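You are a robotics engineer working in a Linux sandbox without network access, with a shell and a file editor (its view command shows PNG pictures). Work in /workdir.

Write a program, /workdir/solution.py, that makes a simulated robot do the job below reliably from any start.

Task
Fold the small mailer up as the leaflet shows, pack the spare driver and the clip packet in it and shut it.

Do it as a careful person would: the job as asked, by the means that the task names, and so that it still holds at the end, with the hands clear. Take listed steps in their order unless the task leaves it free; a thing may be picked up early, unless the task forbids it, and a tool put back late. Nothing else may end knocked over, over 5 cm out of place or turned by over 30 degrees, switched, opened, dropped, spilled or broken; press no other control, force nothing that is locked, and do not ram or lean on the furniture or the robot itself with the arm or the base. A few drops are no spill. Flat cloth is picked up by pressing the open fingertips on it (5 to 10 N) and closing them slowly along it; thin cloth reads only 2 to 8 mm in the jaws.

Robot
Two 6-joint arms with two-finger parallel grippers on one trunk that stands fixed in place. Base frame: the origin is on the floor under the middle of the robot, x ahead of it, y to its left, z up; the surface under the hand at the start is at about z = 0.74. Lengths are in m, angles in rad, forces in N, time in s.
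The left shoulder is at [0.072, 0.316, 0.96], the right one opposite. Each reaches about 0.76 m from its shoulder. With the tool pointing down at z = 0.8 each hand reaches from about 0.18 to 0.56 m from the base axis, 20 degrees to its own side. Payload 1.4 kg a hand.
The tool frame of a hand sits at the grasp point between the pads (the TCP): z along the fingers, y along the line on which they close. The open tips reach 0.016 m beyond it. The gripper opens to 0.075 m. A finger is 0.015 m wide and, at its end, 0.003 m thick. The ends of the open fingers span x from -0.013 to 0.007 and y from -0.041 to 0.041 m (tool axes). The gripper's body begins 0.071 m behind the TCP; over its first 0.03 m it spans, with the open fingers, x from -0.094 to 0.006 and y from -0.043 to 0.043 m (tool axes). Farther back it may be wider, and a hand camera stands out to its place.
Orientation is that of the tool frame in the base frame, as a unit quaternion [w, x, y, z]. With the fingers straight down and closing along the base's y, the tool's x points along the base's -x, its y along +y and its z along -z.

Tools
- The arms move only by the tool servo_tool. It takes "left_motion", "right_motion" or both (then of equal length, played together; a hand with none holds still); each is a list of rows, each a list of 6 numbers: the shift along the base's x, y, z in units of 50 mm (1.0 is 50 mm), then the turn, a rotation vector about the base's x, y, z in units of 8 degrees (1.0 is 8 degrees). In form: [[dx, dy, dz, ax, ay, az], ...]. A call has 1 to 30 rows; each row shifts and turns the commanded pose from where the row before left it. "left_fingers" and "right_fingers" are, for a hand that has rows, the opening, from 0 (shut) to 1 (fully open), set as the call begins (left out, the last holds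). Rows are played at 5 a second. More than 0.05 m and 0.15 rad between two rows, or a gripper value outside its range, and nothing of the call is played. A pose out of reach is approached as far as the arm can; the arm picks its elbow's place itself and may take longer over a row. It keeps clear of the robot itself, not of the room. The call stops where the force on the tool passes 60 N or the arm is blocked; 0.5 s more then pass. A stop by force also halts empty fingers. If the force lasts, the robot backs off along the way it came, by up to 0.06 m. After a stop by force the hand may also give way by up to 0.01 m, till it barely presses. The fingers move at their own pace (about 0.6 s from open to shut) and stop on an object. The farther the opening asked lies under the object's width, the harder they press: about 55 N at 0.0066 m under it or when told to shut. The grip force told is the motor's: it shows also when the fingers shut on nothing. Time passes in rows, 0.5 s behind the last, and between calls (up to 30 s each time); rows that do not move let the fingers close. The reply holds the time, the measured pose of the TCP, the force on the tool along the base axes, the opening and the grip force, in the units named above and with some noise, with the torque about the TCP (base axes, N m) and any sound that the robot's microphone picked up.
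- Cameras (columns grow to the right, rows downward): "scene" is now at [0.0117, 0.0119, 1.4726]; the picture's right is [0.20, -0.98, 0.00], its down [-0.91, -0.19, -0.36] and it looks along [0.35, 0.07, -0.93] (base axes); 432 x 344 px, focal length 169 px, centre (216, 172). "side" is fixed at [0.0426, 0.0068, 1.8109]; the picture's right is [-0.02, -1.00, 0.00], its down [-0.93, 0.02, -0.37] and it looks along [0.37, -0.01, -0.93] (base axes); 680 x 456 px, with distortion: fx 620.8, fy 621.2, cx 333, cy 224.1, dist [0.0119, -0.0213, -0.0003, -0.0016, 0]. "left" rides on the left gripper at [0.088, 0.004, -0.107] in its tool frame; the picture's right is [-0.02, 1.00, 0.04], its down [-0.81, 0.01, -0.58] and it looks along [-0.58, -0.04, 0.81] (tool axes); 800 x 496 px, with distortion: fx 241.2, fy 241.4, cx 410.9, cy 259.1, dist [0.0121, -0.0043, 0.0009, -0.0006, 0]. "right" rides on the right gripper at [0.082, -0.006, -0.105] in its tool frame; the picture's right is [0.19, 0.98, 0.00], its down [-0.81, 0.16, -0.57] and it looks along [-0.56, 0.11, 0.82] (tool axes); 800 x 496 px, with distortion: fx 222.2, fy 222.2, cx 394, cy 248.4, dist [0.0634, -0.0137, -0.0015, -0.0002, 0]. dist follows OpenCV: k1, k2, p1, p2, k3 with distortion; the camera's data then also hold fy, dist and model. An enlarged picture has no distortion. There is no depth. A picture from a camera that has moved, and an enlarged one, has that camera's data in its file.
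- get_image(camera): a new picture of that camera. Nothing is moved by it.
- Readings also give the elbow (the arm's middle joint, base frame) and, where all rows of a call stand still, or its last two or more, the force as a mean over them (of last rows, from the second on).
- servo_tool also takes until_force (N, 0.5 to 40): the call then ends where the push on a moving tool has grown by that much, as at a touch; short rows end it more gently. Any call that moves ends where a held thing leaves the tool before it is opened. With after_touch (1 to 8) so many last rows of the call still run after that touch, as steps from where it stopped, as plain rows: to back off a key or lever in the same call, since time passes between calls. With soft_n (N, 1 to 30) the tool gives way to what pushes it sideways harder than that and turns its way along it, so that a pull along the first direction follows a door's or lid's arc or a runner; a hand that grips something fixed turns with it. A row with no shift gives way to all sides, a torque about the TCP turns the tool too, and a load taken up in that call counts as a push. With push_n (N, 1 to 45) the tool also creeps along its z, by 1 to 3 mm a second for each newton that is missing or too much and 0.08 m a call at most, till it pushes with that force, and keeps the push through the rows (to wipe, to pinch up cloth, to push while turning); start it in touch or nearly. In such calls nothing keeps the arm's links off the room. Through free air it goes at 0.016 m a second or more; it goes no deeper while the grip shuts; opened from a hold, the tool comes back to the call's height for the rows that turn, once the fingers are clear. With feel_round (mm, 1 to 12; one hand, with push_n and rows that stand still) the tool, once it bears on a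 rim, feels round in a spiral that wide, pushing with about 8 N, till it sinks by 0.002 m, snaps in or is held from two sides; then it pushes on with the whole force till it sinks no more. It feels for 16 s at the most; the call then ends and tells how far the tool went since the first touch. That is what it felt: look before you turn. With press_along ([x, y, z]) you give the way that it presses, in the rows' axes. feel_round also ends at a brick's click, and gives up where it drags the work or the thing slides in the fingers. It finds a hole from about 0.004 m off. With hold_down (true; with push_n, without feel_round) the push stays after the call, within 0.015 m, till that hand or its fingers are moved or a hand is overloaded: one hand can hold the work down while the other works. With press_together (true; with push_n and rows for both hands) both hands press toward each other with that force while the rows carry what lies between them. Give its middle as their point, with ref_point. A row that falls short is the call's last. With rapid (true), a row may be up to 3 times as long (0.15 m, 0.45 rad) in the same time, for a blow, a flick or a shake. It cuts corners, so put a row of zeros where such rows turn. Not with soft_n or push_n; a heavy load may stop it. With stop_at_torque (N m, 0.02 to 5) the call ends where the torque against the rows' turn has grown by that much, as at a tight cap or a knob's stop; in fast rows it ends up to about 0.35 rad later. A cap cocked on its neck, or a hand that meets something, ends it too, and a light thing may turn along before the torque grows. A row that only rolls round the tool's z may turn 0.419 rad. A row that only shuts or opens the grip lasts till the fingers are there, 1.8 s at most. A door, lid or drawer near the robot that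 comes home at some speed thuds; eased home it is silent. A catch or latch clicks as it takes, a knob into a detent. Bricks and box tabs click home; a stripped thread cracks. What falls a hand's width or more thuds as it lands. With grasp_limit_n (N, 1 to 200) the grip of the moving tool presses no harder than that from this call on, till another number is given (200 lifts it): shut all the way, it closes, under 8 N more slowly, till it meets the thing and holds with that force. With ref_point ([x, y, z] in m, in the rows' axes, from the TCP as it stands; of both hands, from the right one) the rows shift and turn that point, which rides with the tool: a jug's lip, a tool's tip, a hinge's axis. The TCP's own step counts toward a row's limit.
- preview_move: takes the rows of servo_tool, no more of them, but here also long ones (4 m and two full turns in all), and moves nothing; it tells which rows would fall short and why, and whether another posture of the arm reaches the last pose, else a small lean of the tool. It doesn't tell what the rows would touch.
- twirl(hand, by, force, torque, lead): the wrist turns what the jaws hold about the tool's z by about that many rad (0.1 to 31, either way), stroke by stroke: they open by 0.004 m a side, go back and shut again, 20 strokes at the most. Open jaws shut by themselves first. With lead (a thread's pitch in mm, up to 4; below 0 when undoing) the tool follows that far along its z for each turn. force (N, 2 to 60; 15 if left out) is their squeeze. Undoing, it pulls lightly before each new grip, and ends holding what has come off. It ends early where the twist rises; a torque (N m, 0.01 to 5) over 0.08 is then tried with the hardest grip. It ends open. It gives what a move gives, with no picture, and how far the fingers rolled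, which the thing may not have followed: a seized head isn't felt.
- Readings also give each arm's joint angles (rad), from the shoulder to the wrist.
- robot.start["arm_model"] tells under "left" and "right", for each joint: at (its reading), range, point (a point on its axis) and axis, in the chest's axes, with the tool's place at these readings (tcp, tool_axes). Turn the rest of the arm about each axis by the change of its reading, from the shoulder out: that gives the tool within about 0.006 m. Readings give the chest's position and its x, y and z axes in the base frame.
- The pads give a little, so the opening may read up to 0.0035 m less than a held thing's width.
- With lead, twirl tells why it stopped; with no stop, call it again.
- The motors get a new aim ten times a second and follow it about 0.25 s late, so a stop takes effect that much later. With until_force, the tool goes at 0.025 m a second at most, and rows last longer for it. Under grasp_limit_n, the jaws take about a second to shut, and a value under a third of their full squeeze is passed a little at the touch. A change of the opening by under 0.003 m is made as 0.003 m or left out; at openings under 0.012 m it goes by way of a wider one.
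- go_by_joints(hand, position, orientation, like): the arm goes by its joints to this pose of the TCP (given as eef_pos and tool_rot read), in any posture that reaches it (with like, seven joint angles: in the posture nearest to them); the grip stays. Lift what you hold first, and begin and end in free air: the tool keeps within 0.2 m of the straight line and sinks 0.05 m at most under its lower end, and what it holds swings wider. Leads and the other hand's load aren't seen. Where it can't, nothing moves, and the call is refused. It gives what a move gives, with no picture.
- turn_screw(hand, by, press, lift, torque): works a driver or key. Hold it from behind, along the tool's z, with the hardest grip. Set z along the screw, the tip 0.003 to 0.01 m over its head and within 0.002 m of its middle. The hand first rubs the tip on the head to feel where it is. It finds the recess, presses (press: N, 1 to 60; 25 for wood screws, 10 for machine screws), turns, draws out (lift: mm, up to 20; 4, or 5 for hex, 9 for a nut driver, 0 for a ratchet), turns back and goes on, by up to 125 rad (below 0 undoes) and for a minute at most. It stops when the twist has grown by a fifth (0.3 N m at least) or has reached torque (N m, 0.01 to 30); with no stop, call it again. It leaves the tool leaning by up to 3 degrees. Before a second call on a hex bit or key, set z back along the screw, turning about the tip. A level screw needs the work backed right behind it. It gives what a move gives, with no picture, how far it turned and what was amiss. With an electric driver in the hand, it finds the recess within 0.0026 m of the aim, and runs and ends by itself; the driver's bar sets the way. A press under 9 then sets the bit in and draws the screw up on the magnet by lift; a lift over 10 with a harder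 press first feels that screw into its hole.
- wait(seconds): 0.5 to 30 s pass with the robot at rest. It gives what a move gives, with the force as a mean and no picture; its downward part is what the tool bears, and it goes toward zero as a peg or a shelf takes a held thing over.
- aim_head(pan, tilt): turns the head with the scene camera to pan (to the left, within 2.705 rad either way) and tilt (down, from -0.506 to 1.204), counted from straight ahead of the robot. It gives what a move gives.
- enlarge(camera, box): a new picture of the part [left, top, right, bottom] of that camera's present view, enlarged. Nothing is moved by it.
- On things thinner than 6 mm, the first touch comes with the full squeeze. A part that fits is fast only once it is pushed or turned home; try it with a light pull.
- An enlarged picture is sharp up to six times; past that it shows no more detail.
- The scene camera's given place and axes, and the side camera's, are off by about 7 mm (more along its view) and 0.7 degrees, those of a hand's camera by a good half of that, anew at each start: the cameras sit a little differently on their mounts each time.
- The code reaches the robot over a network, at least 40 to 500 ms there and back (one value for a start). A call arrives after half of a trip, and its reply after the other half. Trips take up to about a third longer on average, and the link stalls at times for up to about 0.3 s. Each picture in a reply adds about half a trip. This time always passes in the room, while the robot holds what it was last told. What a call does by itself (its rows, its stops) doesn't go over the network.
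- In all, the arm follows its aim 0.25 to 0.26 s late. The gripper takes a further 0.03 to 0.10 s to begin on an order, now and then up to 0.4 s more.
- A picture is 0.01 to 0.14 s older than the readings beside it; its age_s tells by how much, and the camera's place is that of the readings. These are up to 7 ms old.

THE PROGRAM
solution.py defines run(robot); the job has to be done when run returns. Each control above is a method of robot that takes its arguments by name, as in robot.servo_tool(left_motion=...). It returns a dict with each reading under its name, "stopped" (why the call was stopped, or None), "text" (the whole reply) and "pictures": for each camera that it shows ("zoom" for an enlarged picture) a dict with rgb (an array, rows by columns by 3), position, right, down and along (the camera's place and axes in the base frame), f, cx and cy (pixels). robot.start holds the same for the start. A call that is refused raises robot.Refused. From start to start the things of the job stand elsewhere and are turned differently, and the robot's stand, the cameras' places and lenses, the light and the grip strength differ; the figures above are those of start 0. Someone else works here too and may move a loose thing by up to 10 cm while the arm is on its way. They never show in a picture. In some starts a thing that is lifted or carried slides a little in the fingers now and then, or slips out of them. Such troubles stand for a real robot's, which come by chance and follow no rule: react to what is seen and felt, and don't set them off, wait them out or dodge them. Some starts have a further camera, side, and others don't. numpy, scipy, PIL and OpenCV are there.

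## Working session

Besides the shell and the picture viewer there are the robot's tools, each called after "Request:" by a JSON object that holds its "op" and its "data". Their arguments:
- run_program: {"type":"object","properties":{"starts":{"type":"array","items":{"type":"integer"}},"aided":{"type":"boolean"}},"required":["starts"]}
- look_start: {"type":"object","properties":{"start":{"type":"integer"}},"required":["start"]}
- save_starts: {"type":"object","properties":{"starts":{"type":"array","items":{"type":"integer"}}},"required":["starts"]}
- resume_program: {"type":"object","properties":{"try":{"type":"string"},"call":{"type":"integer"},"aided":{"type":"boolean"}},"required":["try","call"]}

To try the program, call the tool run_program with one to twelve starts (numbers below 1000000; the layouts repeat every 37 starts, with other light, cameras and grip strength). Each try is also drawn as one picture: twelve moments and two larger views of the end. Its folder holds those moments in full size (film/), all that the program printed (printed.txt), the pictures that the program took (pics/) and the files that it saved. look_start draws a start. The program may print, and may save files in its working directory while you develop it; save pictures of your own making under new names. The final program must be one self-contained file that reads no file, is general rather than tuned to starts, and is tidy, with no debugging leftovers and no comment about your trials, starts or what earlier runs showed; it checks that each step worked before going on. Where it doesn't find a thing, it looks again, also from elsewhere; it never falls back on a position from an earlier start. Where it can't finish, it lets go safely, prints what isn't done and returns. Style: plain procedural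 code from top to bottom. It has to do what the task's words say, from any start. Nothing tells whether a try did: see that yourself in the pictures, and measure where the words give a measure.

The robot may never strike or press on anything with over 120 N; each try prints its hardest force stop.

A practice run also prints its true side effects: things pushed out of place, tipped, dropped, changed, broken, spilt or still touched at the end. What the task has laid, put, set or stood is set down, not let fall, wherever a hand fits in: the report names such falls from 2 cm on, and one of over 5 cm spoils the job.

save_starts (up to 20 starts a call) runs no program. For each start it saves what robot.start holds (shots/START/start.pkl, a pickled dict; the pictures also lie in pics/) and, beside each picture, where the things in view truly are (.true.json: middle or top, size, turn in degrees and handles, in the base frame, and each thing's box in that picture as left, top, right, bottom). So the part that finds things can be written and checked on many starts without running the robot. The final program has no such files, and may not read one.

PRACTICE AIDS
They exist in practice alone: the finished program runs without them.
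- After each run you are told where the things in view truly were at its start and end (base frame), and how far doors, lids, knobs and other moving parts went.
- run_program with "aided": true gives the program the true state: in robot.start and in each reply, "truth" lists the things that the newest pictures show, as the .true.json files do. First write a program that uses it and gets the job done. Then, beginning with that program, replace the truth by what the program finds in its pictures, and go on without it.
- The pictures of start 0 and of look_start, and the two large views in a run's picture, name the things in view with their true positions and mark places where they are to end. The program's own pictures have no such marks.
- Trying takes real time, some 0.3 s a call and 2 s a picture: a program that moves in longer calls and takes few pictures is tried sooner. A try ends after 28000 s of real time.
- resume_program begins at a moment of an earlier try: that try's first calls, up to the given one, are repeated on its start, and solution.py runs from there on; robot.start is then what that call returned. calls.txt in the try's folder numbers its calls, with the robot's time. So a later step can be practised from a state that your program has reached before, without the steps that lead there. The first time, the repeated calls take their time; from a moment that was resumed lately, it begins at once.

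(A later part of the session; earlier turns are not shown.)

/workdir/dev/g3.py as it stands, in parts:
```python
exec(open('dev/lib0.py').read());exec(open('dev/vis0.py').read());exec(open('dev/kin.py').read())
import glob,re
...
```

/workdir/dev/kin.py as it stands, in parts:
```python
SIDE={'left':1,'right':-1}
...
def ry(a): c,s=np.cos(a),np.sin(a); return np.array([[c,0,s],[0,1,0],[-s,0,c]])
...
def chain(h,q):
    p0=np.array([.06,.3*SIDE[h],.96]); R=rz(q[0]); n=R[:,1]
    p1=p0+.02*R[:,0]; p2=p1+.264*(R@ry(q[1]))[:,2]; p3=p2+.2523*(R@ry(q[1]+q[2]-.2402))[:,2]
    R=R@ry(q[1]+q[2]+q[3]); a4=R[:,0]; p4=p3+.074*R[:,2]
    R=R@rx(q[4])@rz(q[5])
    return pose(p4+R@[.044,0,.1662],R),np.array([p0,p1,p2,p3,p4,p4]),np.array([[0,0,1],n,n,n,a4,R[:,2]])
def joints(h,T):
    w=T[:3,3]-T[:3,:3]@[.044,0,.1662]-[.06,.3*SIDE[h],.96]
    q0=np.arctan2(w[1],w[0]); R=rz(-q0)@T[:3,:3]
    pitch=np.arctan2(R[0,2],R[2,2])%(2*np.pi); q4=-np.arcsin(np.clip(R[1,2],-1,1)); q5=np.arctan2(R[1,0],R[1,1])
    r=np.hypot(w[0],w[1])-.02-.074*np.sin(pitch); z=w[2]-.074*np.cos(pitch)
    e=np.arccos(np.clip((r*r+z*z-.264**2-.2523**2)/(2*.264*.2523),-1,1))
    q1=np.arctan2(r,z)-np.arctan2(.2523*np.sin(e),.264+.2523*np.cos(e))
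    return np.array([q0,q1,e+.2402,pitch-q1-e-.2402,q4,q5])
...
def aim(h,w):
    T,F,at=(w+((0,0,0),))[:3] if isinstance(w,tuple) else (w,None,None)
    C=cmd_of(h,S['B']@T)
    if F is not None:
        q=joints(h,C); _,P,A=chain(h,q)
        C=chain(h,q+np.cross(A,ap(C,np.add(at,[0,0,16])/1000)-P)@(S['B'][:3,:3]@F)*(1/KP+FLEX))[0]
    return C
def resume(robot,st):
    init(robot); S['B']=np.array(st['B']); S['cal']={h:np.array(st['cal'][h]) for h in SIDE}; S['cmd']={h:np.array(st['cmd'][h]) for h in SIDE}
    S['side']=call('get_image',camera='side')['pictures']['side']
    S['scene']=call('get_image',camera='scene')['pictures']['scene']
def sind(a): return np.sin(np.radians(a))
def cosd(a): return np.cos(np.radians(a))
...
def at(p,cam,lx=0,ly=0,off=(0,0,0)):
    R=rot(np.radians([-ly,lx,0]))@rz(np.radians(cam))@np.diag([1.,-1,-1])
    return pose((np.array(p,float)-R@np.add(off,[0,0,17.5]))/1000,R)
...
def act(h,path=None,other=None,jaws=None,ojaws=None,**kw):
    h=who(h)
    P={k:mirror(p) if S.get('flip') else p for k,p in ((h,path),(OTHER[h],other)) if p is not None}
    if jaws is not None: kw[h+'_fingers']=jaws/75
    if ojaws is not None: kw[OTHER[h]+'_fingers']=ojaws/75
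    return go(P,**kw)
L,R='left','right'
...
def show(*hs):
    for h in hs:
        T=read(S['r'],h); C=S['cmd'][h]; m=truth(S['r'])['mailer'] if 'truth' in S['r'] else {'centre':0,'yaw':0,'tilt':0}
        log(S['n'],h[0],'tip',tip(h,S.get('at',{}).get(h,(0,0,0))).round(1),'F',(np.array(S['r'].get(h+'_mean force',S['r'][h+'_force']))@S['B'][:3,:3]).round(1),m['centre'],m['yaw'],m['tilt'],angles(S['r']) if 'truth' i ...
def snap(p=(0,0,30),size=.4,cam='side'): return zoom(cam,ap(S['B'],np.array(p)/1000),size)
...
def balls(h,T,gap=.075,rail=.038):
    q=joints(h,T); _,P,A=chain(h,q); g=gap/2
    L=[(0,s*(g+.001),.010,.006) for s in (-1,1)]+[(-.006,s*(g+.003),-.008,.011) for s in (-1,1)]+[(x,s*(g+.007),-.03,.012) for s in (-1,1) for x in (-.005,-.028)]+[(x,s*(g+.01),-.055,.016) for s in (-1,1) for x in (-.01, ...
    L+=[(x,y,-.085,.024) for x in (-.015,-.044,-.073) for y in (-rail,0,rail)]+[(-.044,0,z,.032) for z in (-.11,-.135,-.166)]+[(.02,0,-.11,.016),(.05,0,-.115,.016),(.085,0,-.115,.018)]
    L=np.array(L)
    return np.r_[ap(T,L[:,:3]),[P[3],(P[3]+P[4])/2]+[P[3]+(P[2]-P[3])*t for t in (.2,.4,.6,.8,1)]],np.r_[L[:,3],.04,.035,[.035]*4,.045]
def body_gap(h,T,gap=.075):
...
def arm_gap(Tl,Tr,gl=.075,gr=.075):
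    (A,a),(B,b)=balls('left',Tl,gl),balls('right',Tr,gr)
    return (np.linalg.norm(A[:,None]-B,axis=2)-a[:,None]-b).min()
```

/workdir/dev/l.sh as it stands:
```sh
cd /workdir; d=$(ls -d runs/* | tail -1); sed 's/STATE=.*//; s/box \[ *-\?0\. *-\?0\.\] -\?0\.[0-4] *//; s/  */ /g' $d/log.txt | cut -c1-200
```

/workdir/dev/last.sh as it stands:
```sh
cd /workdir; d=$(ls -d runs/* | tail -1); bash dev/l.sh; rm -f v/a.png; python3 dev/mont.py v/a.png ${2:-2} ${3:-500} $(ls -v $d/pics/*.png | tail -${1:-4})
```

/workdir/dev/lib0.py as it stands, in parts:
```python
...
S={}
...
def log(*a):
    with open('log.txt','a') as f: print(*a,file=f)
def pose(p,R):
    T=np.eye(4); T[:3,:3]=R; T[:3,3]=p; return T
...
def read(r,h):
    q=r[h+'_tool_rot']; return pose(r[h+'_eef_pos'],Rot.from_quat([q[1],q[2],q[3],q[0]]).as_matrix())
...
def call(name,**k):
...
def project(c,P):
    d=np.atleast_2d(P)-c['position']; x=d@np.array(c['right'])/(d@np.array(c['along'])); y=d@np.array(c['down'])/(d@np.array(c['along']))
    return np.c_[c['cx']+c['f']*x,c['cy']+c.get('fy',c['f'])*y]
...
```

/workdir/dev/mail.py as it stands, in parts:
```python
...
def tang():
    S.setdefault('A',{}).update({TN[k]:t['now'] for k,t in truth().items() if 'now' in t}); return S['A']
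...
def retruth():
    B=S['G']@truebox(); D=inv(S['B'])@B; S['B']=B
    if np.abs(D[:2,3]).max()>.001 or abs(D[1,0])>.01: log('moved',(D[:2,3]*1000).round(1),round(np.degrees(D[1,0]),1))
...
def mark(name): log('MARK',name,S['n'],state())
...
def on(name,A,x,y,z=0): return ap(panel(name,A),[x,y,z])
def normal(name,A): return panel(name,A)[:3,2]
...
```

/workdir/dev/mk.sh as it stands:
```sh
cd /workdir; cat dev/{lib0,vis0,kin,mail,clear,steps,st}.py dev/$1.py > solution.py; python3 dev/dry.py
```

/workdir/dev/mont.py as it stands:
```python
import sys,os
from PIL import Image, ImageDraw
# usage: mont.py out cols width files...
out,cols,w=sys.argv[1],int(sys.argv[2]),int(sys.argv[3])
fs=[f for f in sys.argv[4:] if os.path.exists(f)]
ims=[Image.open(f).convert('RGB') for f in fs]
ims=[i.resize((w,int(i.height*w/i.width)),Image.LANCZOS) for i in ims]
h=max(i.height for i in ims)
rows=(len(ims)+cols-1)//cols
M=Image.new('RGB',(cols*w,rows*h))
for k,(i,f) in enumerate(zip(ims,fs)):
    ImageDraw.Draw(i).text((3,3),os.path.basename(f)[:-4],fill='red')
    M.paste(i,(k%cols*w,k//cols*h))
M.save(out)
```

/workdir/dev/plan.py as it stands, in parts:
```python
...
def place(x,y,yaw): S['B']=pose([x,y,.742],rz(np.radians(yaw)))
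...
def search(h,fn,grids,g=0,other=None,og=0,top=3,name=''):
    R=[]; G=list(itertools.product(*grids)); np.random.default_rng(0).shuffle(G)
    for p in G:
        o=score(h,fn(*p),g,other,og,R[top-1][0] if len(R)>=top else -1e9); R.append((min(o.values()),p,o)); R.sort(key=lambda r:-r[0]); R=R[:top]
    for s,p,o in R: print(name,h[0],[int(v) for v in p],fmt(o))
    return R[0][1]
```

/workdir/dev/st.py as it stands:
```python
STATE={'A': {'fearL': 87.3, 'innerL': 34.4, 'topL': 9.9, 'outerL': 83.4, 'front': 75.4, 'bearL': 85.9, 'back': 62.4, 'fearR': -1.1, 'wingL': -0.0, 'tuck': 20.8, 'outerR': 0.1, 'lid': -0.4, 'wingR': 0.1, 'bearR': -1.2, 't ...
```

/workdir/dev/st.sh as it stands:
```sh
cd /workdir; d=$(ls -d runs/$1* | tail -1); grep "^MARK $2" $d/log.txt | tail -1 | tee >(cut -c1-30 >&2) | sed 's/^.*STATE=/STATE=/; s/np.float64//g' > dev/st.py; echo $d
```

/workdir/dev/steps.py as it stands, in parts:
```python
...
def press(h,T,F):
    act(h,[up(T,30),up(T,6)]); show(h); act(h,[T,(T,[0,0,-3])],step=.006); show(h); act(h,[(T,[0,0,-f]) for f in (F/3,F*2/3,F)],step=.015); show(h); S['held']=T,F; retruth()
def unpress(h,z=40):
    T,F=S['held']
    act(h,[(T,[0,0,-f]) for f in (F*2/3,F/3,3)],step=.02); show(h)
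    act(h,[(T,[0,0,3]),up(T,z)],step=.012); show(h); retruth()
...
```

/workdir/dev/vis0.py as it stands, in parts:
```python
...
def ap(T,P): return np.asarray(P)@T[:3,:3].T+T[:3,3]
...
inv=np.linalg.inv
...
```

Request:
{"op": "resume_program", "data": {"try": "040_start14", "call": 197, "aided": true}}

```text
start 14: the program ran to its end; ended at 374 s after 19 calls; force stops 0; side effects: the hand isn't clear of spares; picture: runs/042_start14/film.png
truly, at the start (base frame, m): small mailer middle [0.47, -0.174, 0.742], turned 15.0 degrees; spare driver middle [0.607, 0.267, 0.75], turned -141.0 degrees; small mailer inside top [0.469, -0.17, 0.743], turned 15.0 degrees; clip packet middle [0.373, -0.358, 0.748], turned -50.0 degrees; small mailer left outer wall middle [0.357, -0.204, 0.742], turned to -0.0 degrees (shut 90.0, open 0.0); small mailer left wall top middle [0.325, -0.212, 0.742], turned to -0.0 degrees (shut 90.0, open 0.0); small mailer left front ear middle [0.387, -0.278, 0.742], turned to -0.0 degrees (shut 90.0, open 0.0); small mailer left inner wall middle [0.295, -0.22, 0.742], turned to -0.0 degrees (shut 90.0, open 0.0); small mailer left back ear middle [0.346, -0.125, 0.742], turned to 0.0 degrees (shut 90.0, open 0.0); small mailer front wall middle [0.491, -0.252, 0.742], turned to 0.0 degrees (shut 90.0, open 0.0); small mailer back wall middle [0.45, -0.096, 0.742], turned to -0.0 degrees (shut 90.0, open 0.0); small mailer left lid wing middle [0.335, -0.044, 0.742], turned to 0.0 degrees (shut 90.0, open 0.0); small mailer lid middle [0.43, -0.02, 0.742], turned to -0.0 degrees (shut 90.0, open 0.0); small mailer right front ear middle [0.594, -0.223, 0.742], turned to -0.0 degrees (shut 90.0, open 0.0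); small mailer right outer wall middle [0.584, -0.144, 0.742], turned to -0.0 degrees (shut 90.0, open 0.0); small mailer right back ear middle [0.554, -0.07, 0.742], turned to 0.0 degrees (shut 90.0, open 0.0)
truly, at the end (base frame, m): small mailer middle [0.408, -0.001, 0.742], turned -91.0 degrees; spare driver middle [0.607, 0.267, 0.75], turned -141.0 degrees; small mailer inside top [0.412, -0.001, 0.743], turned -91.0 degrees; clip packet middle [0.373, -0.358, 0.748], turned -50.0 degrees; small mailer left inner wall middle [0.411, 0.121, 0.809], turned to 67.1 degrees (shut 90.0, open 0.0); small mailer front wall middle [0.349, 0.0, 0.77], turned to 74.4 degrees (shut 90.0, open 0.0); small mailer left wall top middle [0.411, 0.133, 0.782], turned to 13.2 degrees (shut 90.0, open 0.0); small mailer back wall middle [0.473, -0.003, 0.768], turned to 63.0 degrees (shut 90.0, open 0.0); small mailer right outer wall middle [0.406, -0.119, 0.742], turned to 0.7 degrees (shut 90.0, open 0.0); small mailer right front ear middle [0.347, -0.108, 0.768], turned to -1.1 degrees (shut 90.0, open 0.0); small mailer right back ear middle [0.471, -0.11, 0.766], turned to -1.2 degrees (shut 90.0, open 0.0); small mailer left outer wall middle [0.41, 0.109, 0.761], turned to 40.6 degrees (shut 90.0, open 0.0); small mailer left front ear middle [0.372, 0.089, 0.774], turned to 77.3 degrees (shut 90.0, open 0.0); small mailer right wall top middle [0.405, -0.151, 0.743], turned to 0.0 degrees (shut 90.0, open 0.0); small mailer left back ear middle [0.455, 0.09, 0.776], turned to 72.2 degrees (shut 90.0, open 0.0); small mailer left lid wing middle [0.511, 0.095, 0.838], turned to -0.0 degrees (shut 90.0, open 0.0)
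truly, parts that move: small mailer left outer wall turns from 90 (shut) to 0 (open) degrees: -0 at the start, -0 to 93.1 on the way, 40.6 at the end; small mailer left wall top turns from 90 (shut) to 0 (open) degrees: -0 at the start, -0 to 33.4 on the way, 13.2 at the end; small mailer left front ear turns from 90 (shut) to 0 (open) degrees: -0 at the start, -0 to 100.3 on the way, 77.3 at the end; small mailer left inner wall turns from 90 (shut) to 0 (open) degrees: -0 at the start, -0 to 125.2 on the way, 67.1 at the end; small mailer left back ear turns from 90 (shut) to 0 (open) degrees: 0 at the start, 0 to 96.2 on the way, 72.2 at the end; small mailer front wall turns from 90 (shut) to 0 (open) degrees: 0 at the start, 0 to 75.4 on the way, 74.4 at the end; small mailer back wall turns from 90 (shut) to 0 (open) degrees: -0 at the start, -0 to 63 on the way, 63 at the end; small mailer left lid wing turns from 90 (shut) to 0 (open) degrees: 0 at the start, 0 to 0 on the way, -0 at the end
```

```bash
cd /workdir; bash dev/last.sh 3 3 500
```

```text
201 l [-92. -7.1 46.2] F[-0.9 -0.6 1.1] g44.3 fearL=100.3 innerL=62.5 topL=23.2 outerL=93.1 front=73.3 bearL=96.2 back=62.4 fearR=-1.1 tuck=20.8 bearR=-1.2
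MARK flat 201 
202 l [-93.8 -7.3 48.4] F[-0.8 -0.4 1.5] g34.4 fearL=88.1 innerL=83.1 topL=22.3 outerL=86.3 bearL=87.5
203 l [-93.5 -6.8 49. ] F[0.6 1.3 4.5] g23.1 fearL=87.4 innerL=107.1 topL=15.1 outerL=84.3 bearL=86.5
204 l [-90.1 -6.5 49.9] F[2.4 1.3 4.2] g20.4 fearL=88.3 innerL=122.1 topL=1.8 outerL=86.7 bearL=87.7
205 l [-89.5 -6.3 50.1] F[ 0.3 -0.1 9.7] g18.9 innerL=123.2 topL=5.3 outerL=88.0 bearL=88.4
TEXT 206 stopped in row 3 (left hand): the held thing left the tool; the commanded pose is now the measured one
206 l [-87.3 -5.2 46.9] F[-0.5 -0.9 10.4] g17.8 box [2. 2.] -0.5 fearL=89.4 innerL=124.4 topL=15.6 outerL=89.7 bearL=89.3
207 l [-88. -5.7 41.9] F[0.1 0.3 9.7] g17.8 box [0. 1.] -0.3 innerL=125.2 topL=25.0 outerL=90.4 bearL=90.0
208 l [-87.5 -5.5 40.8] F[-0.2 -0.6 10.9] g18.1 box [0. 1.] -0.3 innerL=124.5 topL=27.2
209 l [-87.4 -5.4 40. ] F[-1.8 -2.8 13.2] g18.3 box [0. 1.] -0.2 innerL=123.8 topL=29.5
MARK over 210 
ARMS 211 0 13 cmd 0 13
211 l [-85.2 -6.2 39.2] F[-2.2 -4.6 10.4] g16.2 box [0. 1.] -0.2 topL=33.4
ARMS 213 0 13 cmd 0 13
213 l [-82.9 -3.8 33.5] F[-0.3 -1.3 5.8] g25.2 box [0. 1.] -0.2 topL=26.3
214 l [-91.2 -12.1 84.6] F[-1.3 -1.4 -0.4] g25.2 box [-6. -4.] 1.3 fearL=77.7 innerL=73.4 topL=15.2 outerL=50.9 bearL=72.6 outerR=0.8
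215 l [-162. -12.5 94.2] F[ 0.6 2.3 -0.6] g25.2 box [-6. -4.] 1.3 innerL=67.1 topL=13.2 outerL=40.6
MARK sideL 216 
```

```bash
cd /workdir; cd dev; cat > p1.py <<'E'
from plan import *
def f(o,e,c,ly,y=0):
    A={'back':77,'tuck':20,'front':79,'outerL':o,'fearL':77,'bearL':75}
    p=on('outerL',A,-146.4,y,0); T=at([0,0,0],c,0,ly); A['outerL']=0
    return pose(p/1000,ry(np.radians(e-90)))@T,A
for xc in (.42,.46):
  place(xc,0,-90)
  for o,e in ((40,55),(20,135),(30,135),(30,145),(45,145),(45,155),(60,165),(60,175)):
      search('left',lambda c,ly:[f(o,e,c,ly)],[(90,270),(0,-10,-20,-30,-40)],3,other=at([60,0,2],0,50,-5),name=f'{xc} {o} {e}',top=1)
E
python3 p1.py
```

```text
0.42 40 55 l [270, -30] J=66 b:wingL=68 plate=100 f:fearL=147
0.42 20 135 l [270, -20] f:bearL=5 b:lid=12 arm=47 J=48
0.42 30 135 l [270, -20] f:fearL=5 b:lid=14 J=44 arm=46
0.42 30 145 l [270, -20] f:fearL=3 b:lid=9 J=17 arm=18
0.42 45 145 l [270, -20] f:fearL=7 J=9 b:lid=12 arm=14
0.42 45 155 l [90, -30] J=-9
0.42 60 165 l [90, -40] J=-4
0.42 60 175 l [90, -40] J=-20
0.46 40 55 l [270, -30] b:wingL=68 J=84 plate=140 f:fearL=147
0.46 20 135 l [270, -20] f:bearL=5 b:lid=12 J=42 arm=47
0.46 30 135 l [270, -20] f:fearL=5 b:lid=14 J=38 arm=46
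0.46 30 145 l [270, -20] f:fearL=3 J=7 b:lid=9 arm=19
0.46 45 145 l [270, -30] f:fearL=4 b:front=5 arm=17 J=43
0.46 45 155 l [90, -20] J=-7
0.46 60 165 l [90, -30] J=-8
0.46 60 175 l [90, -40] J=-19
```

```bash
cd /workdir; cat > dev/f11.py <<'E'
def crease():
    def f(o,e,out=0,F=0):
        A={'outerL':o}; p=on('outerL',A,-146.4,-8,0)+out*np.array([-cosd(e),0,sind(e)])
        return pose(p/1000,ry(np.radians(e-90)))@at([0,0,0],270,0,-23),-normal('outerL',A)*F
    A=tang(); o=A['outerL']; e=o+A['innerL']+A['topL']
    act(L,f(o,e,85),jaws=30); act(L,f(o,e),step=.015); show(L)
    act(L,f(o,e),jaws=0,rest=2); show(L)
    for o,e in ((38,80),(33,100),(28,120),(25,138)):
        act(L,[f(o,e-10),f(o,e)],step=.008); show(L)
    call('wait',seconds=6); snap((-100,0,40),.35); show(L)
    act(L,[f(30,120),f(35,105)],step=.008); show(L)
    act(L,f(35,105),jaws=30,rest=1); act(L,f(35,100,80)); show(L)
def run(robot):
    resume(robot,STATE); S['held']=at([25,0,2],0,35,-5),20
    act(L,[at([x,-22,z],270,-l,0) for x,z,l in ((-125,90,55),(-185,65,65),(-230,100,50))])
    unpress(R,30); press(R,at([55,0,2],0,48,-3),25)
    crease(); mark('crease')
    def f(x,z,l,g=44,F=(0,0,0)):
        T=at([0,0,0],270,0,-20,(0,g/2,0)); return pose([x/1000,-.008,z/1000],ry(-np.radians(l)))@T,np.array(F),(0,-g/2,0)
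    S['at']={L:(0,22,0)}
    act(L,[f(-190,110,30),f(-170,35,68)],jaws=44); show(L)
    for w in (f(-135,30,68),f(-112,42,55,F=(1,0,0)),f(-91,44,30,F=(1,0,0)),f(-91,40,22,F=(.5,0,-2)),f(-91,30,16,F=(0,0,-2)),f(-91,20,12,F=(0,0,-2))):
        act(L,w,step=.008); show(L)
    snap((-60,0,40),.35); mark('over')
    for g,l in ((34,6),(24,0),(16,0)):
        S['at']={L:(0,g/2,0)}; act(L,f(-91,16,l,g,F=(0,0,-1)),jaws=g,rest=1); show(L)
    act(L,f(-90,16,0,10),jaws=0,grasp_limit_n=25,rest=4); show(L)
    act(L,f(-90,16,0,10),jaws=35,grasp_limit_n=200,rest=2); show(L)
    act(L,f(-90,90,0,10)); show(L)
    act(L,f(-160,100,20,10)); show(L)
    snap((-60,0,40),.35); mark('sideL')
E
bash dev/mk.sh f11 | grep -v "HIT.*innerL"
```

```text
HIT 200 right {'f:table': (-40, 0), 'b:fearR': (-14, 0), 'b:front': (4, 0)}
REACH 205 left 0 -0.05 [-0.88  1.09  0.69  1.58 -0.74 -0.75]
ARMS 206 0 14 cmd 0 14
ARMS 207 0 14 cmd 0 14
calls 232
```

Request:
{"op": "resume_program", "data": {"try": "040_start14", "call": 197, "aided": true}}

```text
start 14: the program ran to its end; ended at 402 s after 35 calls; force stops 0; side effects: spares is still touched; picture: runs/043_start14/film.png
truly, at the start (base frame, m): small mailer middle [0.47, -0.174, 0.742], turned 15.0 degrees; spare driver middle [0.607, 0.267, 0.75], turned -141.0 degrees; small mailer inside top [0.469, -0.17, 0.743], turned 15.0 degrees; clip packet middle [0.373, -0.358, 0.748], turned -50.0 degrees; small mailer left outer wall middle [0.357, -0.204, 0.742], turned to -0.0 degrees (shut 90.0, open 0.0); small mailer left wall top middle [0.325, -0.212, 0.742], turned to -0.0 degrees (shut 90.0, open 0.0); small mailer left front ear middle [0.387, -0.278, 0.742], turned to -0.0 degrees (shut 90.0,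 open 0.0); small mailer left inner wall middle [0.295, -0.22, 0.742], turned to -0.0 degrees (shut 90.0, open 0.0); small mailer left back ear middle [0.346, -0.125, 0.742], turned to 0.0 degrees (shut 90.0, open 0.0); small mailer front wall middle [0.491, -0.252, 0.742], turned to 0.0 degrees (shut 90.0, open 0.0); small mailer back wall middle [0.45, -0.096, 0.742], turned to -0.0 degrees (shut 90.0, open 0.0); small mailer left lid wing middle [0.335, -0.044, 0.742], turned to 0.0 degrees (shut 90.0, open 0.0); small mailer lid middle [0.43, -0.02, 0.742], turned to -0.0 degrees (shut 90.0, open 0.0); small mailer right front ear middle [0.594, -0.223, 0.742], turned to -0.0 degrees (shut 90.0, open 0.0); small mailer right outer wall middle [0.584, -0.144, 0.742], turned to -0.0 degrees (shut 90.0, open 0.0); small mailer right back ear middle [0.554, -0.07, 0.742], turned to 0.0 degrees (shut 90.0, open 0.0)
truly, at the end (base frame, m): small mailer middle [0.41, -0.017, 0.742], turned -92.0 degrees; spare driver middle [0.607, 0.267, 0.75], turned -141.0 degrees; small mailer inside top [0.414, -0.018, 0.743], turned -92.0 degrees; clip packet middle [0.373, -0.358, 0.748], turned -50.0 degrees; small mailer left inner wall middle [0.416, 0.135, 0.803], turned to 22.7 degrees (shut 90.0, open 0.0); small mailer right outer wall middle [0.405, -0.135, 0.742], turned to 0.9 degrees (shut 90.0, open 0.0); small mailer right front ear middle [0.344, -0.122, 0.767], turned to -1.1 degrees (shut 90.0, open 0.0); small mailer right back ear middle [0.47, -0.127, 0.766], turned to -1.2 degrees (shut 90.0, open 0.0); small mailer left wall top middle [0.416, 0.123, 0.774], turned to 17.8 degrees (shut 90.0, open 0.0); small mailer front wall middle [0.348, -0.015, 0.769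], turned to 68.6 degrees (shut 90.0, open 0.0); small mailer back wall middle [0.475, -0.02, 0.768], turned to 62.4 degrees (shut 90.0, open 0.0); small mailer right wall top middle [0.404, -0.167, 0.743], turned to 0.0 degrees (shut 90.0, open 0.0); small mailer left outer wall middle [0.415, 0.096, 0.757], turned to 30.0 degrees (shut 90.0, open 0.0); small mailer left front ear middle [0.373, 0.075, 0.776], turned to 75.2 degrees (shut 90.0, open 0.0); small mailer left back ear middle [0.459, 0.073, 0.776], turned to 72.2 degrees (shut 90.0, open 0.0); small mailer right inner wall middle [0.403, -0.199, 0.743], turned to -0.0 degrees (shut 90.0, open 0.0)
truly, parts that move: small mailer left outer wall turns from 90 (shut) to 0 (open) degrees: -0 at the start, -0 to 83.4 on the way, 30 at the end; small mailer left wall top turns from 90 (shut) to 0 (open) degrees: -0 at the start, -0 to 41.6 on the way, 17.8 at the end; small mailer left front ear turns from 90 (shut) to 0 (open) degrees: -0 at the start, -0 to 87.3 on the way, 75.2 at the end; small mailer left inner wall turns from 90 (shut) to 0 (open) degrees: -0 at the start, -0 to 48.9 on the way, 22.7 at the end; small mailer left back ear turns from 90 (shut) to 0 (open) degrees: 0 at the start, 0 to 85.9 on the way, 72.2 at the end; small mailer front wall turns from 90 (shut) to 0 (open) degrees: 0 at the start, 0 to 75.8 on the way, 68.6 at the end; small mailer back wall turns from 90 (shut) to 0 (open) degrees: -0 at the start, -0 to 62.4 on the way, 62.4 at the end; small mailer left lid wing turns from 90 (shut) to 0 (open) degrees: 0 at the start, 0 to 0 on the way, -0 at the end
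```

```bash
cd /workdir; bash dev/last.sh 3 3 500
```

```text
200 r [25.9 -1.3 5.5] F[ 0.1 -0.2 2.5] g0.0 box [-4. 0.] -0.2 fearL=77.3 innerL=19.6 topL=1.4 outerL=83.4 front=75.4 bearL=72.2 back=62.4 fearR=-1.1 tuck=20.8 bearR=-1.2
201 r [25.8 -0. 33.3] F[-1.5 1.4 -0.4] g0.0 box [-4. 0.] -0.2 
moved [-3.9 0.1] -0.2
202 r [53.2 2.5 14.2] F[0.2 0. 2.4] g0.0 
203 r [55.9 2.3 6.8] F[ 0.2 -0.5 3.8] g0.0 
204 r [58.3 -3.7 4.7] F[-0.9 0.4 25.6] g0.0 
206 l [-96. -9.6 62.2] F[1. 1.3 0.5] g30.0 box [ 4. -0.] 0.1 outerL=39.6
207 l [-96.4 -9.9 61.6] F[-0.7 -1.4 0.3] g0.0 box [ 4. -0.] 0.1 
208 l [-135.7 -8.3 39.1] F[ 0. -0.2 0.2] g0.0 box [ 4. -0.] 0.1 outerL=31.9
209 l [-137.9 -8.8 35.5] F[-1. -1.2 -0.6] g0.0 box [ 4. -0.] 0.1 outerL=30.2
210 l [-140. -8.3 31.1] F[-2.5 -1.7 0.3] g0.0 box [ 4. -0.] 0.1 outerL=26.2
TEXT 211 the left forearm leant on something, up to 7 N
211 l [-140.6 2.7 42.1] F[-5. -2. 4.2] g0.0 box [ 4. -0.] 0.1 outerL=29.4
TEXT 212 the left forearm leant on something, up to 7 N
213 l [-140.5 2.7 42.2] F[-3.2 -0.7 2.9] g0.0 box [ 4. -0.] 0.1 
TEXT 214 the left forearm leant on something, up to 7 N
214 l [-135.7 -8.2 33.4] F[ 1.2 0.3 -0.6] g0.0 box [ 4. -0.] 0.1 fearL=75.3 front=73.9
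216 l [-124.4 -9.6 111.7] F[ 1.4 1.3 -1.1] g30.0 box [ 4. -0.] 0.1 innerL=17.8 topL=-0.0
MARK crease 216 
217 l [-171.2 -5.8 38.3] F[-0.6 -2. 1.4] g44.1 box [ 4. -0.] 0.1 innerL=19.9 topL=1.2 outerL=17.3
218 l [-138. -3.3 33.7] F[-1.2 0.1 0.6] g44.1 box [ 4. -0.] 0.1 outerL=31.8
219 l [-114.2 -7.6 42.7] F[-1. 0.8 -2.3] g44.1 box [ 4. -0.] 0.1 outerL=55.0
220 l [-97.2 -7.6 44. ] F[-1.4 2.5 -0.8] g44.1 box [ 4. -0.] 0.1 fearL=83.1 outerL=73.9 front=71.6 bearL=80.7
221 l [-100.8 -8.4 39.5] F[-4.9 -3.3 2.6] g44.1 box [ 4. -0.] 0.1 fearL=80.5 innerL=21.2 outerL=67.8 bearL=77.3
222 l [-104.8 -7.8 38.8] F[-2.1 2.6 4.5] g44.1 box [ 4. -0.] 0.1 fearL=79.6 innerL=27.3 topL=4.6 outerL=65.7 bearL=76.0
223 l [-118. -8.1 31.3] F[-6.8 -1.7 9.6] g44.5 box [ 4. -0.] 0.1 fearL=77.3 innerL=41.3 topL=10.3 outerL=53.3 bearL=72.2
MARK over 224 
225 l [-124. -8.3 28.3] F[-7.9 -2.3 9.6] g35.1 box [ 4. -0.] 0.1 fearL=76.0 innerL=48.9 topL=14.0 outerL=49.2
TEXT 226 stopped in row 2 (left hand): the held thing left the tool; the commanded pose is now the measured one
226 l [-126.8 -9.4 34.7] F[-0.3 -0.1 0.2] g23.9 box [ 7. -1.] 0.1 fearL=74.9 innerL=34.4 topL=6.3 outerL=50.5 front=68.8
227 l [-119.7 -8.5 34.9] F[-5.6 -1. 15.3] g18.1 box [ 8. -1.] 0.1 innerL=31.1 topL=13.3
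228 l [-119. -8.8 36.1] F[-6.7 -3.4 15.3] g12.6 box [ 8. -1.] 0.1 innerL=14.8 topL=41.6
229 l [-112.9 -6.4 25.1] F[-5.1 -1.5 8.1] g35.7 box [13. -1.] -0.5 fearL=69.3 innerL=25.4 topL=25.5 outerL=40.3 front=70.5
230 l [-91.5 -11. 81.6] F[-1.6 -1.8 -0.9] g35.5 box [14. -2.] 0.1 fearL=75.2 innerL=22.7 topL=19.6 outerL=58.6 front=68.6 outerR=0.9
231 l [-154.4 -7.3 93. ] F[ 0.1 1.2 -1.1] g35.5 box [14. -2.] 0.1 topL=17.8 outerL=30.0
MARK sideL 232 
```

View /workdir/v/a.png

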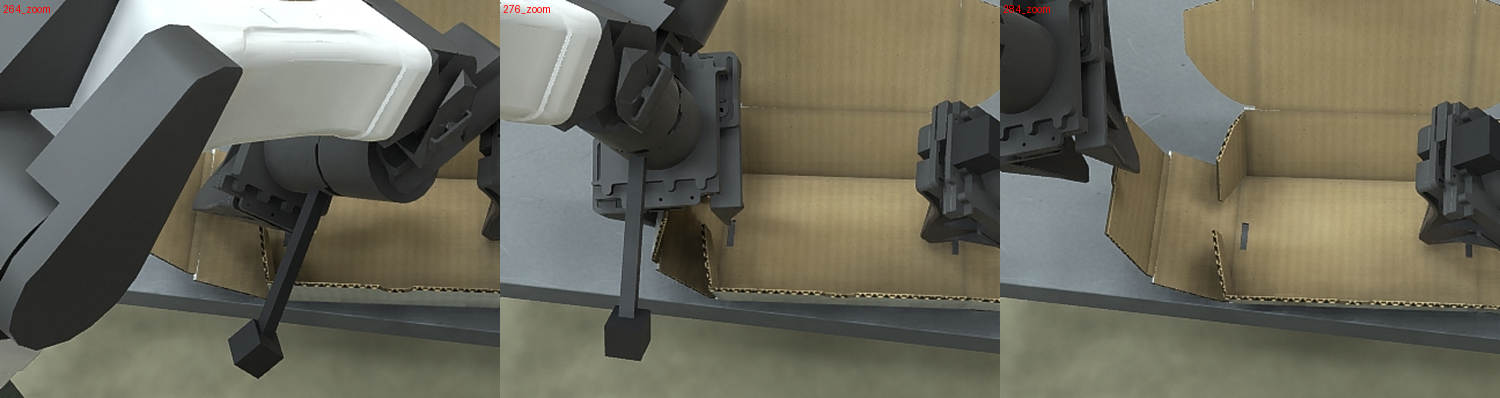

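```bash
cd /workdir; ls runs/043_start14/film; grep -n "^21[0-3]" runs/043_start14/calls.txt | cut -c1-100; cd dev; cat > p1.py <<'E'
from plan import *
exec(open('st.py').read())
S['B']=np.array(STATE['B']); S['cal']={h:np.array(STATE['cal'][h]) for h in SIDE}
def f(o,e,out=0,F=0):
        A={'outerL':o}; p=on('outerL',A,-146.4,-8,0)+out*np.array([-cosd(e),0,sind(e)])
        return pose(p/1000,ry(np.radians(e-90)))@at([0,0,0],270,0,-23)
Tr=aim(R,at([55,0,2],0,48,-3))
for o,e in ((28,120),(25,130),(25,138)):
    T=aim(L,f(o,e)); print(joints(L,T),arm_gap(T,Tr,0,0)); print(ap(inv(S['B']),chain(L,joints(L,T))[1][2:5])*1000)
print(ap(inv(S['B']),balls(R,Tr,0)[0][-10:])*1000)
E
python3 p1.py
```

```text
00_344s.png
01_344s.png
02_345s.png
03_345s.png
04_345s.png
05_364s.png
06_364s.png
07_385s.png
08_385s.png
09_385s.png
10_402s.png
11_402s.png
210:210 368.8 s servo_tool
211:211 370.3 s servo_tool
212:212 376.9 s wait
213:213 377.0 s enlarge
[-0.6933  0.769   1.6524  0.6956 -0.653  -0.4983] 0.06637673494250816
[[-167.8529 -201.8632  404.8015]
 [ -42.8145  -37.2167  260.191 ]
 [ -41.713   -35.7663  186.2134]]
[-0.7416  0.9013  1.4997  0.8678 -0.788  -0.5646] 0.04931129521345561
[[-145.1167 -190.0364  378.9117]
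 [ -10.4159  -29.3924  238.5389]
 [ -16.4503  -36.589   165.1373]]
[-0.7752  1.022   1.3497  1.0424 -0.8862 -0.6381] 0.024866151564748397
[[-127.1955 -181.4737  352.803 ]
 [  15.506   -22.4492  218.6285]
 [   2.2029  -37.274   147.3596]]
[[ 157.1538   -0.4223   69.16  ]
 [ 181.2531    1.9231   50.7556]
 [ 205.1006    4.9908   25.3217]
 [ 169.4156  -40.7231  219.1579]
 [ 162.0426  -24.9735  186.4992]
 [ 181.8712  -67.3299  260.1841]
 [ 194.3268  -93.9367  301.2102]
 [ 206.7824 -120.5435  342.2364]
 [ 219.2381 -147.1503  383.2626]
 [ 231.6937 -173.7571  424.2888]]
```

```bash
cd /workdir; python3 - <<'E'
s=open('dev/kin.py').read()
s=s.replace("[P[3],(P[3]+P[4])/2]+[","[P[4]-.035*A[4],P[4]-.062*A[4],P[3],(P[3]+P[4])/2]+[").replace("np.r_[L[:,3],.04,.035,","np.r_[L[:,3],.035,.036,.04,.035,")
open('dev/kin.py','w').write(s)
E
cd dev; cat > p2.py <<'E'
from plan import *
import json
ims=[]
for run,m,pic in (('039','earsL','208'),('038','front','170')):
    l=[l for l in open(f'../runs/{run}_start14/log.txt') if l.startswith('MARK '+m)][0]; exec(l[l.index('STATE='):].replace('np.float64',''))
    S['B']=np.array(STATE['B']); S['cal']={h:np.array(STATE['cal'][h]) for h in SIDE}
    c=json.load(open(f'../runs/{run}_start14/pics/{pic}_zoom.json')); im=cv2.imread(f'../runs/{run}_start14/pics/{pic}_zoom.png')
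    h,T=(R,at([26,0,2],0,25,-5)) if m=='earsL' else (L,at([-10,6,62],180,-22,0))
    C,r=balls(h,inv(np.array(STATE['G']))@S['B']@T,0)
    for p,q in zip(C,r): cv2.circle(im,tuple(project(c,p)[0].astype(int).tolist()),int(q*c['f']/((p-c['position'])@c['along'])),(0,255,0),1)
    ims.append(cv2.resize(im,(650,517)))
cv2.imwrite('../v/b.png',np.hstack(ims))
E
python3 p2.py
```

```text
(no output)
```

View /workdir/v/b.png

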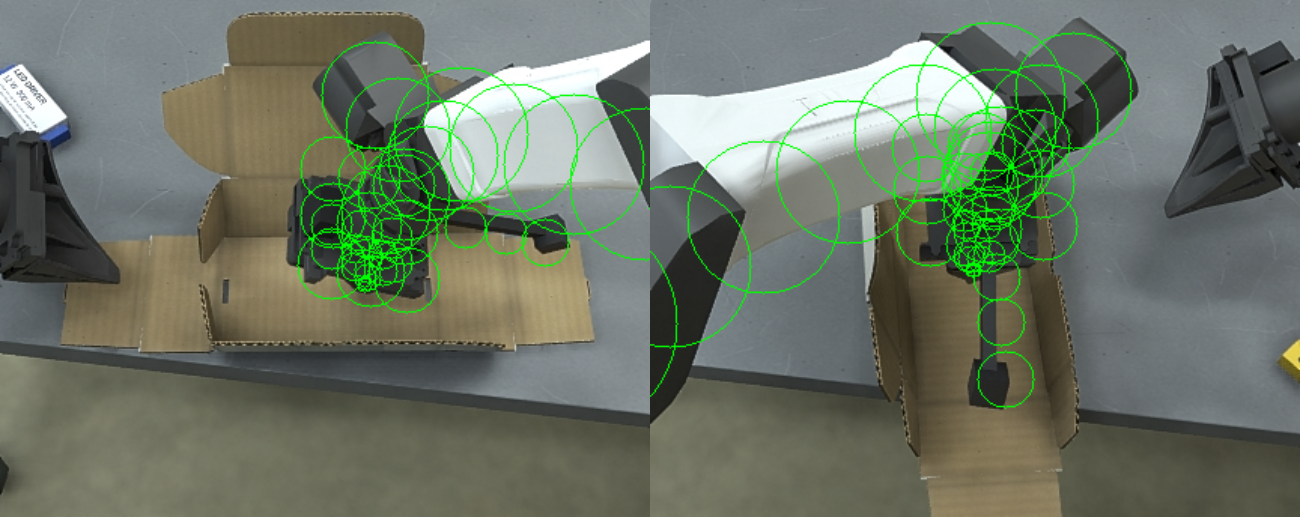

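```bash
cd /workdir; sed -i 's/P\[4\]-.062\*A\[4\]/P[4]-.068*A[4]/' dev/kin.py; cd dev; cat > p1.py <<'E'
from plan import *
def f(o,e,c,ly,y=0):
    A={'back':77,'tuck':20,'front':79,'outerL':o,'fearL':85,'bearL':85}
    p=on('outerL',A,-146.4,y,0); T=at([0,0,0],c,0,ly); A['outerL']=0
    return pose(p/1000,ry(np.radians(e-90)))@T,A
for xc,yc in ((.42,0),(.42,.06),(.46,0)):
  place(xc,yc,-90)
  for o,e in ((20,125),(20,135)):
      p=search('left',lambda c,ly,y:[f(o,e,c,ly,y)],[(90,270),(-10,-20,-30,-40,-50),(-10,10)],3,name=f'{xc} {yc} {o} {e}',top=1)
      search('right',lambda x,c,lx,ly:[((at([x,0,1.5],c,lx,ly),[0,0,-25]),{'back':77,'tuck':20,'front':79})],[(55,),(-90,-45,0,45),(30,40,48,55),(-20,-10,0)],0,other=f(o,e,*p)[0],name='   hold',top=1)
E
python3 p1.py
```

```text
0.42 0 20 125 l [270, -30, 10] f:fearL=8 b:fearL=10 J=75 plate=110
   hold r [55, -90, 48, -20] b:wingR=15 f:table=25 plate=47 arm=64
0.42 0 20 135 l [270, -20, -10] f:bearL=6 b:front=10 J=49 plate=105
   hold r [55, -90, 48, -20] b:wingR=15 arm=20 f:table=25 plate=47
0.42 0.06 20 125 l [270, -30, 10] f:fearL=8 b:fearL=10 J=77 plate=110
   hold r [55, -90, 48, -20] b:wingR=15 f:table=25 plate=40 arm=74
0.42 0.06 20 135 l [270, -20, -10] f:bearL=6 b:front=10 J=70 plate=105
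   hold r [55, -90, 48, -20] b:wingR=15 f:table=25 arm=28 plate=40
0.46 0 20 125 l [270, -30, 10] f:fearL=8 b:fearL=10 J=76 plate=150
   hold r [55, -90, 48, -20] b:wingR=15 f:table=25 arm=69 plate=83
0.46 0 20 135 l [270, -20, -10] f:bearL=6 b:front=10 J=44 plate=145
   hold r [55, -90, 48, -20] b:wingR=15 arm=24 f:table=25 plate=83
```

```bash
cd /workdir; python3 - <<'E'
s=open('dev/f11.py').read()
s=s.replace("A=tang(); o=A['outerL']; e=o+A['innerL']+A['topL']","o,e=40,60")
s=s.replace("act(L,f(o,e,85),jaws=30)","act(L,[f(o,e-20,90),f(o,e,80)],jaws=30)")
s=s.replace("((38,80),(33,100),(28,120),(25,138))","((36,80),(30,100),(24,118),(20,131))")
s=s.replace("unpress(R,30); press(R,at([55,0,2],0,48,-3),25)","unpress(R,70); act(R,at([140,-30,100],0,35,-5))")
s=s.replace("((-125,90,55),(-185,65,65),(-230,100,50))","((-125,90,55),(-195,60,65))")
s=s.replace("crease(); mark('crease')","crease(); act(L,at([-190,-8,120],270,-30,-20)); snap((0,0,40),.5); retruth(); press(R,at([28,0,2],0,35,-5),20); mark('crease')")
open('dev/f11.py','w').write(s)
E
bash dev/mk.sh f11 | grep -v "HIT.*innerL"
```

```text
HIT 200 right {'f:table': (-40, 0), 'b:fearR': (-14, 0), 'b:front': (4, 0)}
ARMS 229 0 8 cmd 0 9
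ARMS 230 0 12 cmd 0 13
ARMS 231 0 14 cmd 0 14
ARMS 232 0 14 cmd 0 14
calls 235
```

Request:
{"op": "resume_program", "data": {"try": "040_start14", "call": 197, "aided": true}}

```text
start 14: the program ran to its end; ended at 403 s after 38 calls; force stops 0; side effects: spares is still touched; picture: runs/044_start14/film.png
truly, at the start (base frame, m): small mailer middle [0.47, -0.174, 0.742], turned 15.0 degrees; spare driver middle [0.607, 0.267, 0.75], turned -141.0 degrees; small mailer inside top [0.469, -0.17, 0.743], turned 15.0 degrees; clip packet middle [0.373, -0.358, 0.748], turned -50.0 degrees; small mailer left outer wall middle [0.357, -0.204, 0.742], turned to -0.0 degrees (shut 90.0, open 0.0); small mailer left wall top middle [0.325, -0.212, 0.742], turned to -0.0 degrees (shut 90.0, open 0.0); small mailer left front ear middle [0.387, -0.278, 0.742], turned to -0.0 degrees (shut 90.0, open 0.0); small mailer left inner wall middle [0.295, -0.22, 0.742], turned to -0.0 degrees (shut 90.0, open 0.0); small mailer left back ear middle [0.346, -0.125, 0.742], turned to 0.0 degrees (shut 90.0, open 0.0); small mailer front wall middle [0.491, -0.252, 0.742], turned to 0.0 degrees (shut 90.0, open 0.0); small mailer back wall middle [0.45, -0.096, 0.742], turned to -0.0 degrees (shut 90.0, open 0.0); small mailer left lid wing middle [0.335, -0.044, 0.742], turned to 0.0 degrees (shut 90.0, open 0.0); small mailer lid middle [0.43, -0.02, 0.742], turned to -0.0 degrees (shut 90.0, open 0.0); small mailer right front ear middle [0.594, -0.223, 0.742], turned to -0.0 degrees (shut 90.0, open 0.0); small mailer right outer wall middle [0.584, -0.144, 0.742], turned to -0.0 degrees (shut 90.0, open 0.0); small mailer right back ear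 middle [0.554, -0.07, 0.742], turned to 0.0 degrees (shut 90.0, open 0.0)
truly, at the end (base frame, m): small mailer middle [0.412, -0.005, 0.742], turned -93.0 degrees; spare driver middle [0.607, 0.267, 0.75], turned -141.0 degrees; small mailer inside top [0.415, -0.005, 0.743], turned -93.0 degrees; clip packet middle [0.373, -0.358, 0.748], turned -50.0 degrees; small mailer front wall middle [0.352, -0.002, 0.77], turned to 74.3 degrees (shut 90.0, open 0.0); small mailer right outer wall middle [0.406, -0.122, 0.742], turned to 0.1 degrees (shut 90.0, open 0.0); small mailer left wall top middle [0.417, 0.12, 0.79], turned to 50.7 degrees (shut 90.0, open 0.0); small mailer back wall middle [0.476, -0.008, 0.768], turned to 62.7 degrees (shut 90.0, open 0.0); small mailer left inner wall middle [0.416, 0.092, 0.802], turned to 60.4 degrees (shut 90.0, open 0.0); small mailer right front ear middle [0.347, -0.109, 0.768], turned to -1.1 degrees (shut 90.0, open 0.0); small mailer right back ear middle [0.471, -0.115, 0.766], turned to -1.2 degrees (shut 90.0, open 0.0); small mailer left outer wall middle [0.417, 0.102, 0.764], turned to 50.6 degrees (shut 90.0, open 0.0); small mailer right wall top middle [0.404, -0.154, 0.742], turned to 0.0 degrees (shut 90.0, open 0.0); small mailer left front ear middle [0.378, 0.087, 0.774], turned to 77.3 degrees (shut 90.0, open 0.0); small mailer left back ear middle [0.461, 0.085, 0.776], turned to 72.2 degrees (shut 90.0, open 0.0); small mailer left lid wing middle [0.518, 0.088, 0.838], turned to -0.0 degrees (shut 90.0, open 0.0)
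truly, parts that move: small mailer left outer wall turns from 90 (shut) to 0 (open) degrees: -0 at the start, -0 to 90.2 on the way, 50.6 at the end; small mailer left wall top turns from 90 (shut) to 0 (open) degrees: -0 at the start, -0 to 91.9 on the way, 50.7 at the end; small mailer left front ear turns from 90 (shut) to 0 (open) degrees: -0 at the start, -0 to 97.3 on the way, 77.3 at the end; small mailer left inner wall turns from 90 (shut) to 0 (open) degrees: -0 at the start, -0 to 112.8 on the way, 60.4 at the end; small mailer left back ear turns from 90 (shut) to 0 (open) degrees: 0 at the start, 0 to 94 on the way, 72.2 at the end; small mailer front wall turns from 90 (shut) to 0 (open) degrees: 0 at the start, 0 to 75.4 on the way, 74.3 at the end; small mailer back wall turns from 90 (shut) to 0 (open) degrees: -0 at the start, -0 to 62.7 on the way, 62.7 at the end; small mailer left lid wing turns from 90 (shut) to 0 (open) degrees: 0 at the start, 0 to 0 on the way, -0 at the end
```

```bash
cd /workdir; bash dev/last.sh 4 4 400
```

```text
200 r [25.8 -1.3 5.4] F[0.4 0. 1.7] g0.0 fearL=77.3 innerL=19.6 topL=1.4 outerL=39.6 front=75.4 bearL=72.2 back=62.4 fearR=-1.1 tuck=20.8 bearR=-1.2
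201 r [24.1 0.2 73.3] F[-0.9 2.9 -0.9] g0.0 
204 l [-134.6 -7.1 39.7] F[-0.6 -0.8 0.4] g30.0 
205 l [-134.7 -8.2 39.4] F[-0.3 0.2 0.8] g2.5 innerL=15.3 topL=7.0
206 l [-133.3 -7.7 41.2] F[-1.2 -1.1 1.7] g2.5 box [ 0. -1.] -0.4 topL=24.6 outerL=40.6
207 l [-138.2 -7.3 34.5] F[-1.6 -3.6 1.8] g2.5 box [ 0. -0.] -0.5 topL=54.1 outerL=31.7
208 l [-140.2 -6.7 28.5] F[-2. -2.3 1.1] g2.5 topL=80.1 outerL=24.3
209 l [-139.9 -6.5 30.7] F[-1.6 -0.8 4.3] g2.5 box [-0. -1.] -0.6 fearL=86.6 topL=90.7 outerL=26.0
211 l [-139.8 -6.3 30.7] F[-0.4 -1. 3.6] g2.3 box [-0. -1.] -0.6 innerL=12.7 topL=91.9
212 l [-138.9 -8. 34.7] F[-0.7 -0.2 -0.2] g2.3 box [-0. -1.] 0.1 fearL=77.3 innerL=11.6 topL=63.8 outerL=31.4
214 l [-122. -8.1 111.3] F[ 0. -0.1 -1.8] g30.4 box [-0. -1.] 0.1 innerL=14.7 topL=52.9
217 r [28. 3.8 15.1] F[-0.6 0.3 0.9] g0.0 
218 r [28.5 0.9 5.3] F[ 0.3 -1.1 2.3] g0.0 
219 r [29.1 1.3 6.2] F[-0. 0.1 19.2] g0.0 
MARK crease 219 
220 l [-171.2 -7.7 38. ] F[ 0. -0.5 2.1] g44.3 
221 l [-136.7 -8. 32.8] F[-2. -2.4 2.6] g44.3 innerL=17.4 outerL=42.2
222 l [-112.9 -9.9 41.8] F[-0.8 -0.1 -0.7] g44.3 fearL=79.1 innerL=19.7 topL=59.9 outerL=62.0 front=74.0 bearL=73.8
223 l [-92.7 -10.4 44.4] F[-2. -0.4 -0.8] g44.3 fearL=87.6 innerL=21.9 topL=67.0 outerL=84.9 front=72.9 bearL=86.7
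224 l [-94.8 -10.2 41.4] F[-1.8 -1. 4.6] g44.3 innerL=31.6 topL=71.5
225 l [-93.2 -9. 35. ] F[-2.7 -2.6 2.9] g44.3 fearL=97.3 innerL=53.8 topL=64.0 outerL=89.9 bearL=93.8
226 l [-90.3 -6.9 24.4] F[-2.3 -3. 3.7] g44.3 fearL=95.6 innerL=69.7 topL=61.8
MARK over 227 
228 l [-90.2 -6.6 24.5] F[-1.9 -2.3 5. ] g31.9 fearL=90.5 innerL=86.9 topL=59.3 outerL=88.9 bearL=90.5
ARMS 229 0 12 cmd 0 12
TEXT 229 stopped in row 2 (left hand): the held thing left the tool; the commanded pose is now the measured one
229 l [-89.5 -6.4 25.1] F[0.9 0.1 0.1] g24.1 fearL=89.1 innerL=102.8 topL=53.9 bearL=89.2
ARMS 230 0 12 cmd 0 13
230 l [-87.3 -5.8 24.9] F[-1.7 0.7 5. ] g18.9 innerL=110.9 topL=52.1
231 l [-88. -5.2 24.8] F[-0.5 0.5 4.1] g18.5 innerL=112.8 topL=50.7
232 l [-85.2 -3.8 21.5] F[ 0.2 -0.4 2.4] g35.5 innerL=98.4 topL=53.0 outerL=88.7
233 l [-91.6 -10.9 83.7] F[-0.5 -0.7 -2.2] g35.3 box [-2. -0.] -0.5 fearL=77.4 innerL=60.4 topL=50.7 outerL=50.6 bearL=72.3
234 l [-163. -10.4 96.4] F[-0. 2.7 -0.1] g35.3 box [-2. -0.] -0.5 
MARK sideL 235 
```

```bash
cd /workdir; bash dev/st.sh 044 crease; cat > dev/f12.py <<'E'
def run(robot):
    resume(robot,STATE)
    def f(x,z,l,g=44,F=(0,0,0)):
        T=at([0,0,0],270,0,-20,(0,g/2,0)); return pose([x/1000,-.008,z/1000],ry(-np.radians(l)))@T,np.array(F),(0,-g/2,0)
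    S['at']={L:(0,22,0)}
    act(L,[f(-190,110,30),f(-170,35,68),f(-135,30,68),f(-112,42,60,F=(1,0,0))],jaws=44,step=.012); show(L)
    for w in (f(-88,44,50,F=(2.5,0,0)),f(-88,44,30,F=(2.5,0,0)),f(-88,40,22,F=(2.5,0,-2)),f(-88,30,16,F=(2,0,-2)),f(-88,20,12,F=(2,0,-2))):
        act(L,w,step=.008); show(L)
    mark('over')
    for g,l in ((32,6),(20,0)):
        S['at']={L:(0,g/2,0)}; act(L,f(-89,16,l,g,F=(2,0,-1)),jaws=g,rest=1); show(L)
    act(L,f(-90,16,0,10),jaws=0,grasp_limit_n=25,rest=4); show(L); mark('shut')
    act(L,f(-90,16,0,10),jaws=35,grasp_limit_n=200,rest=2); show(L)
    act(L,f(-90,90,0,10)); show(L)
    act(L,f(-160,100,20,10)); show(L)
    snap((-60,0,40),.35); mark('sideL')
E
bash dev/mk.sh f12 | grep -v "HIT.*innerL"
```

```text
runs/044_start14
calls 233MARK crease 219 STATE={'A': {'
```

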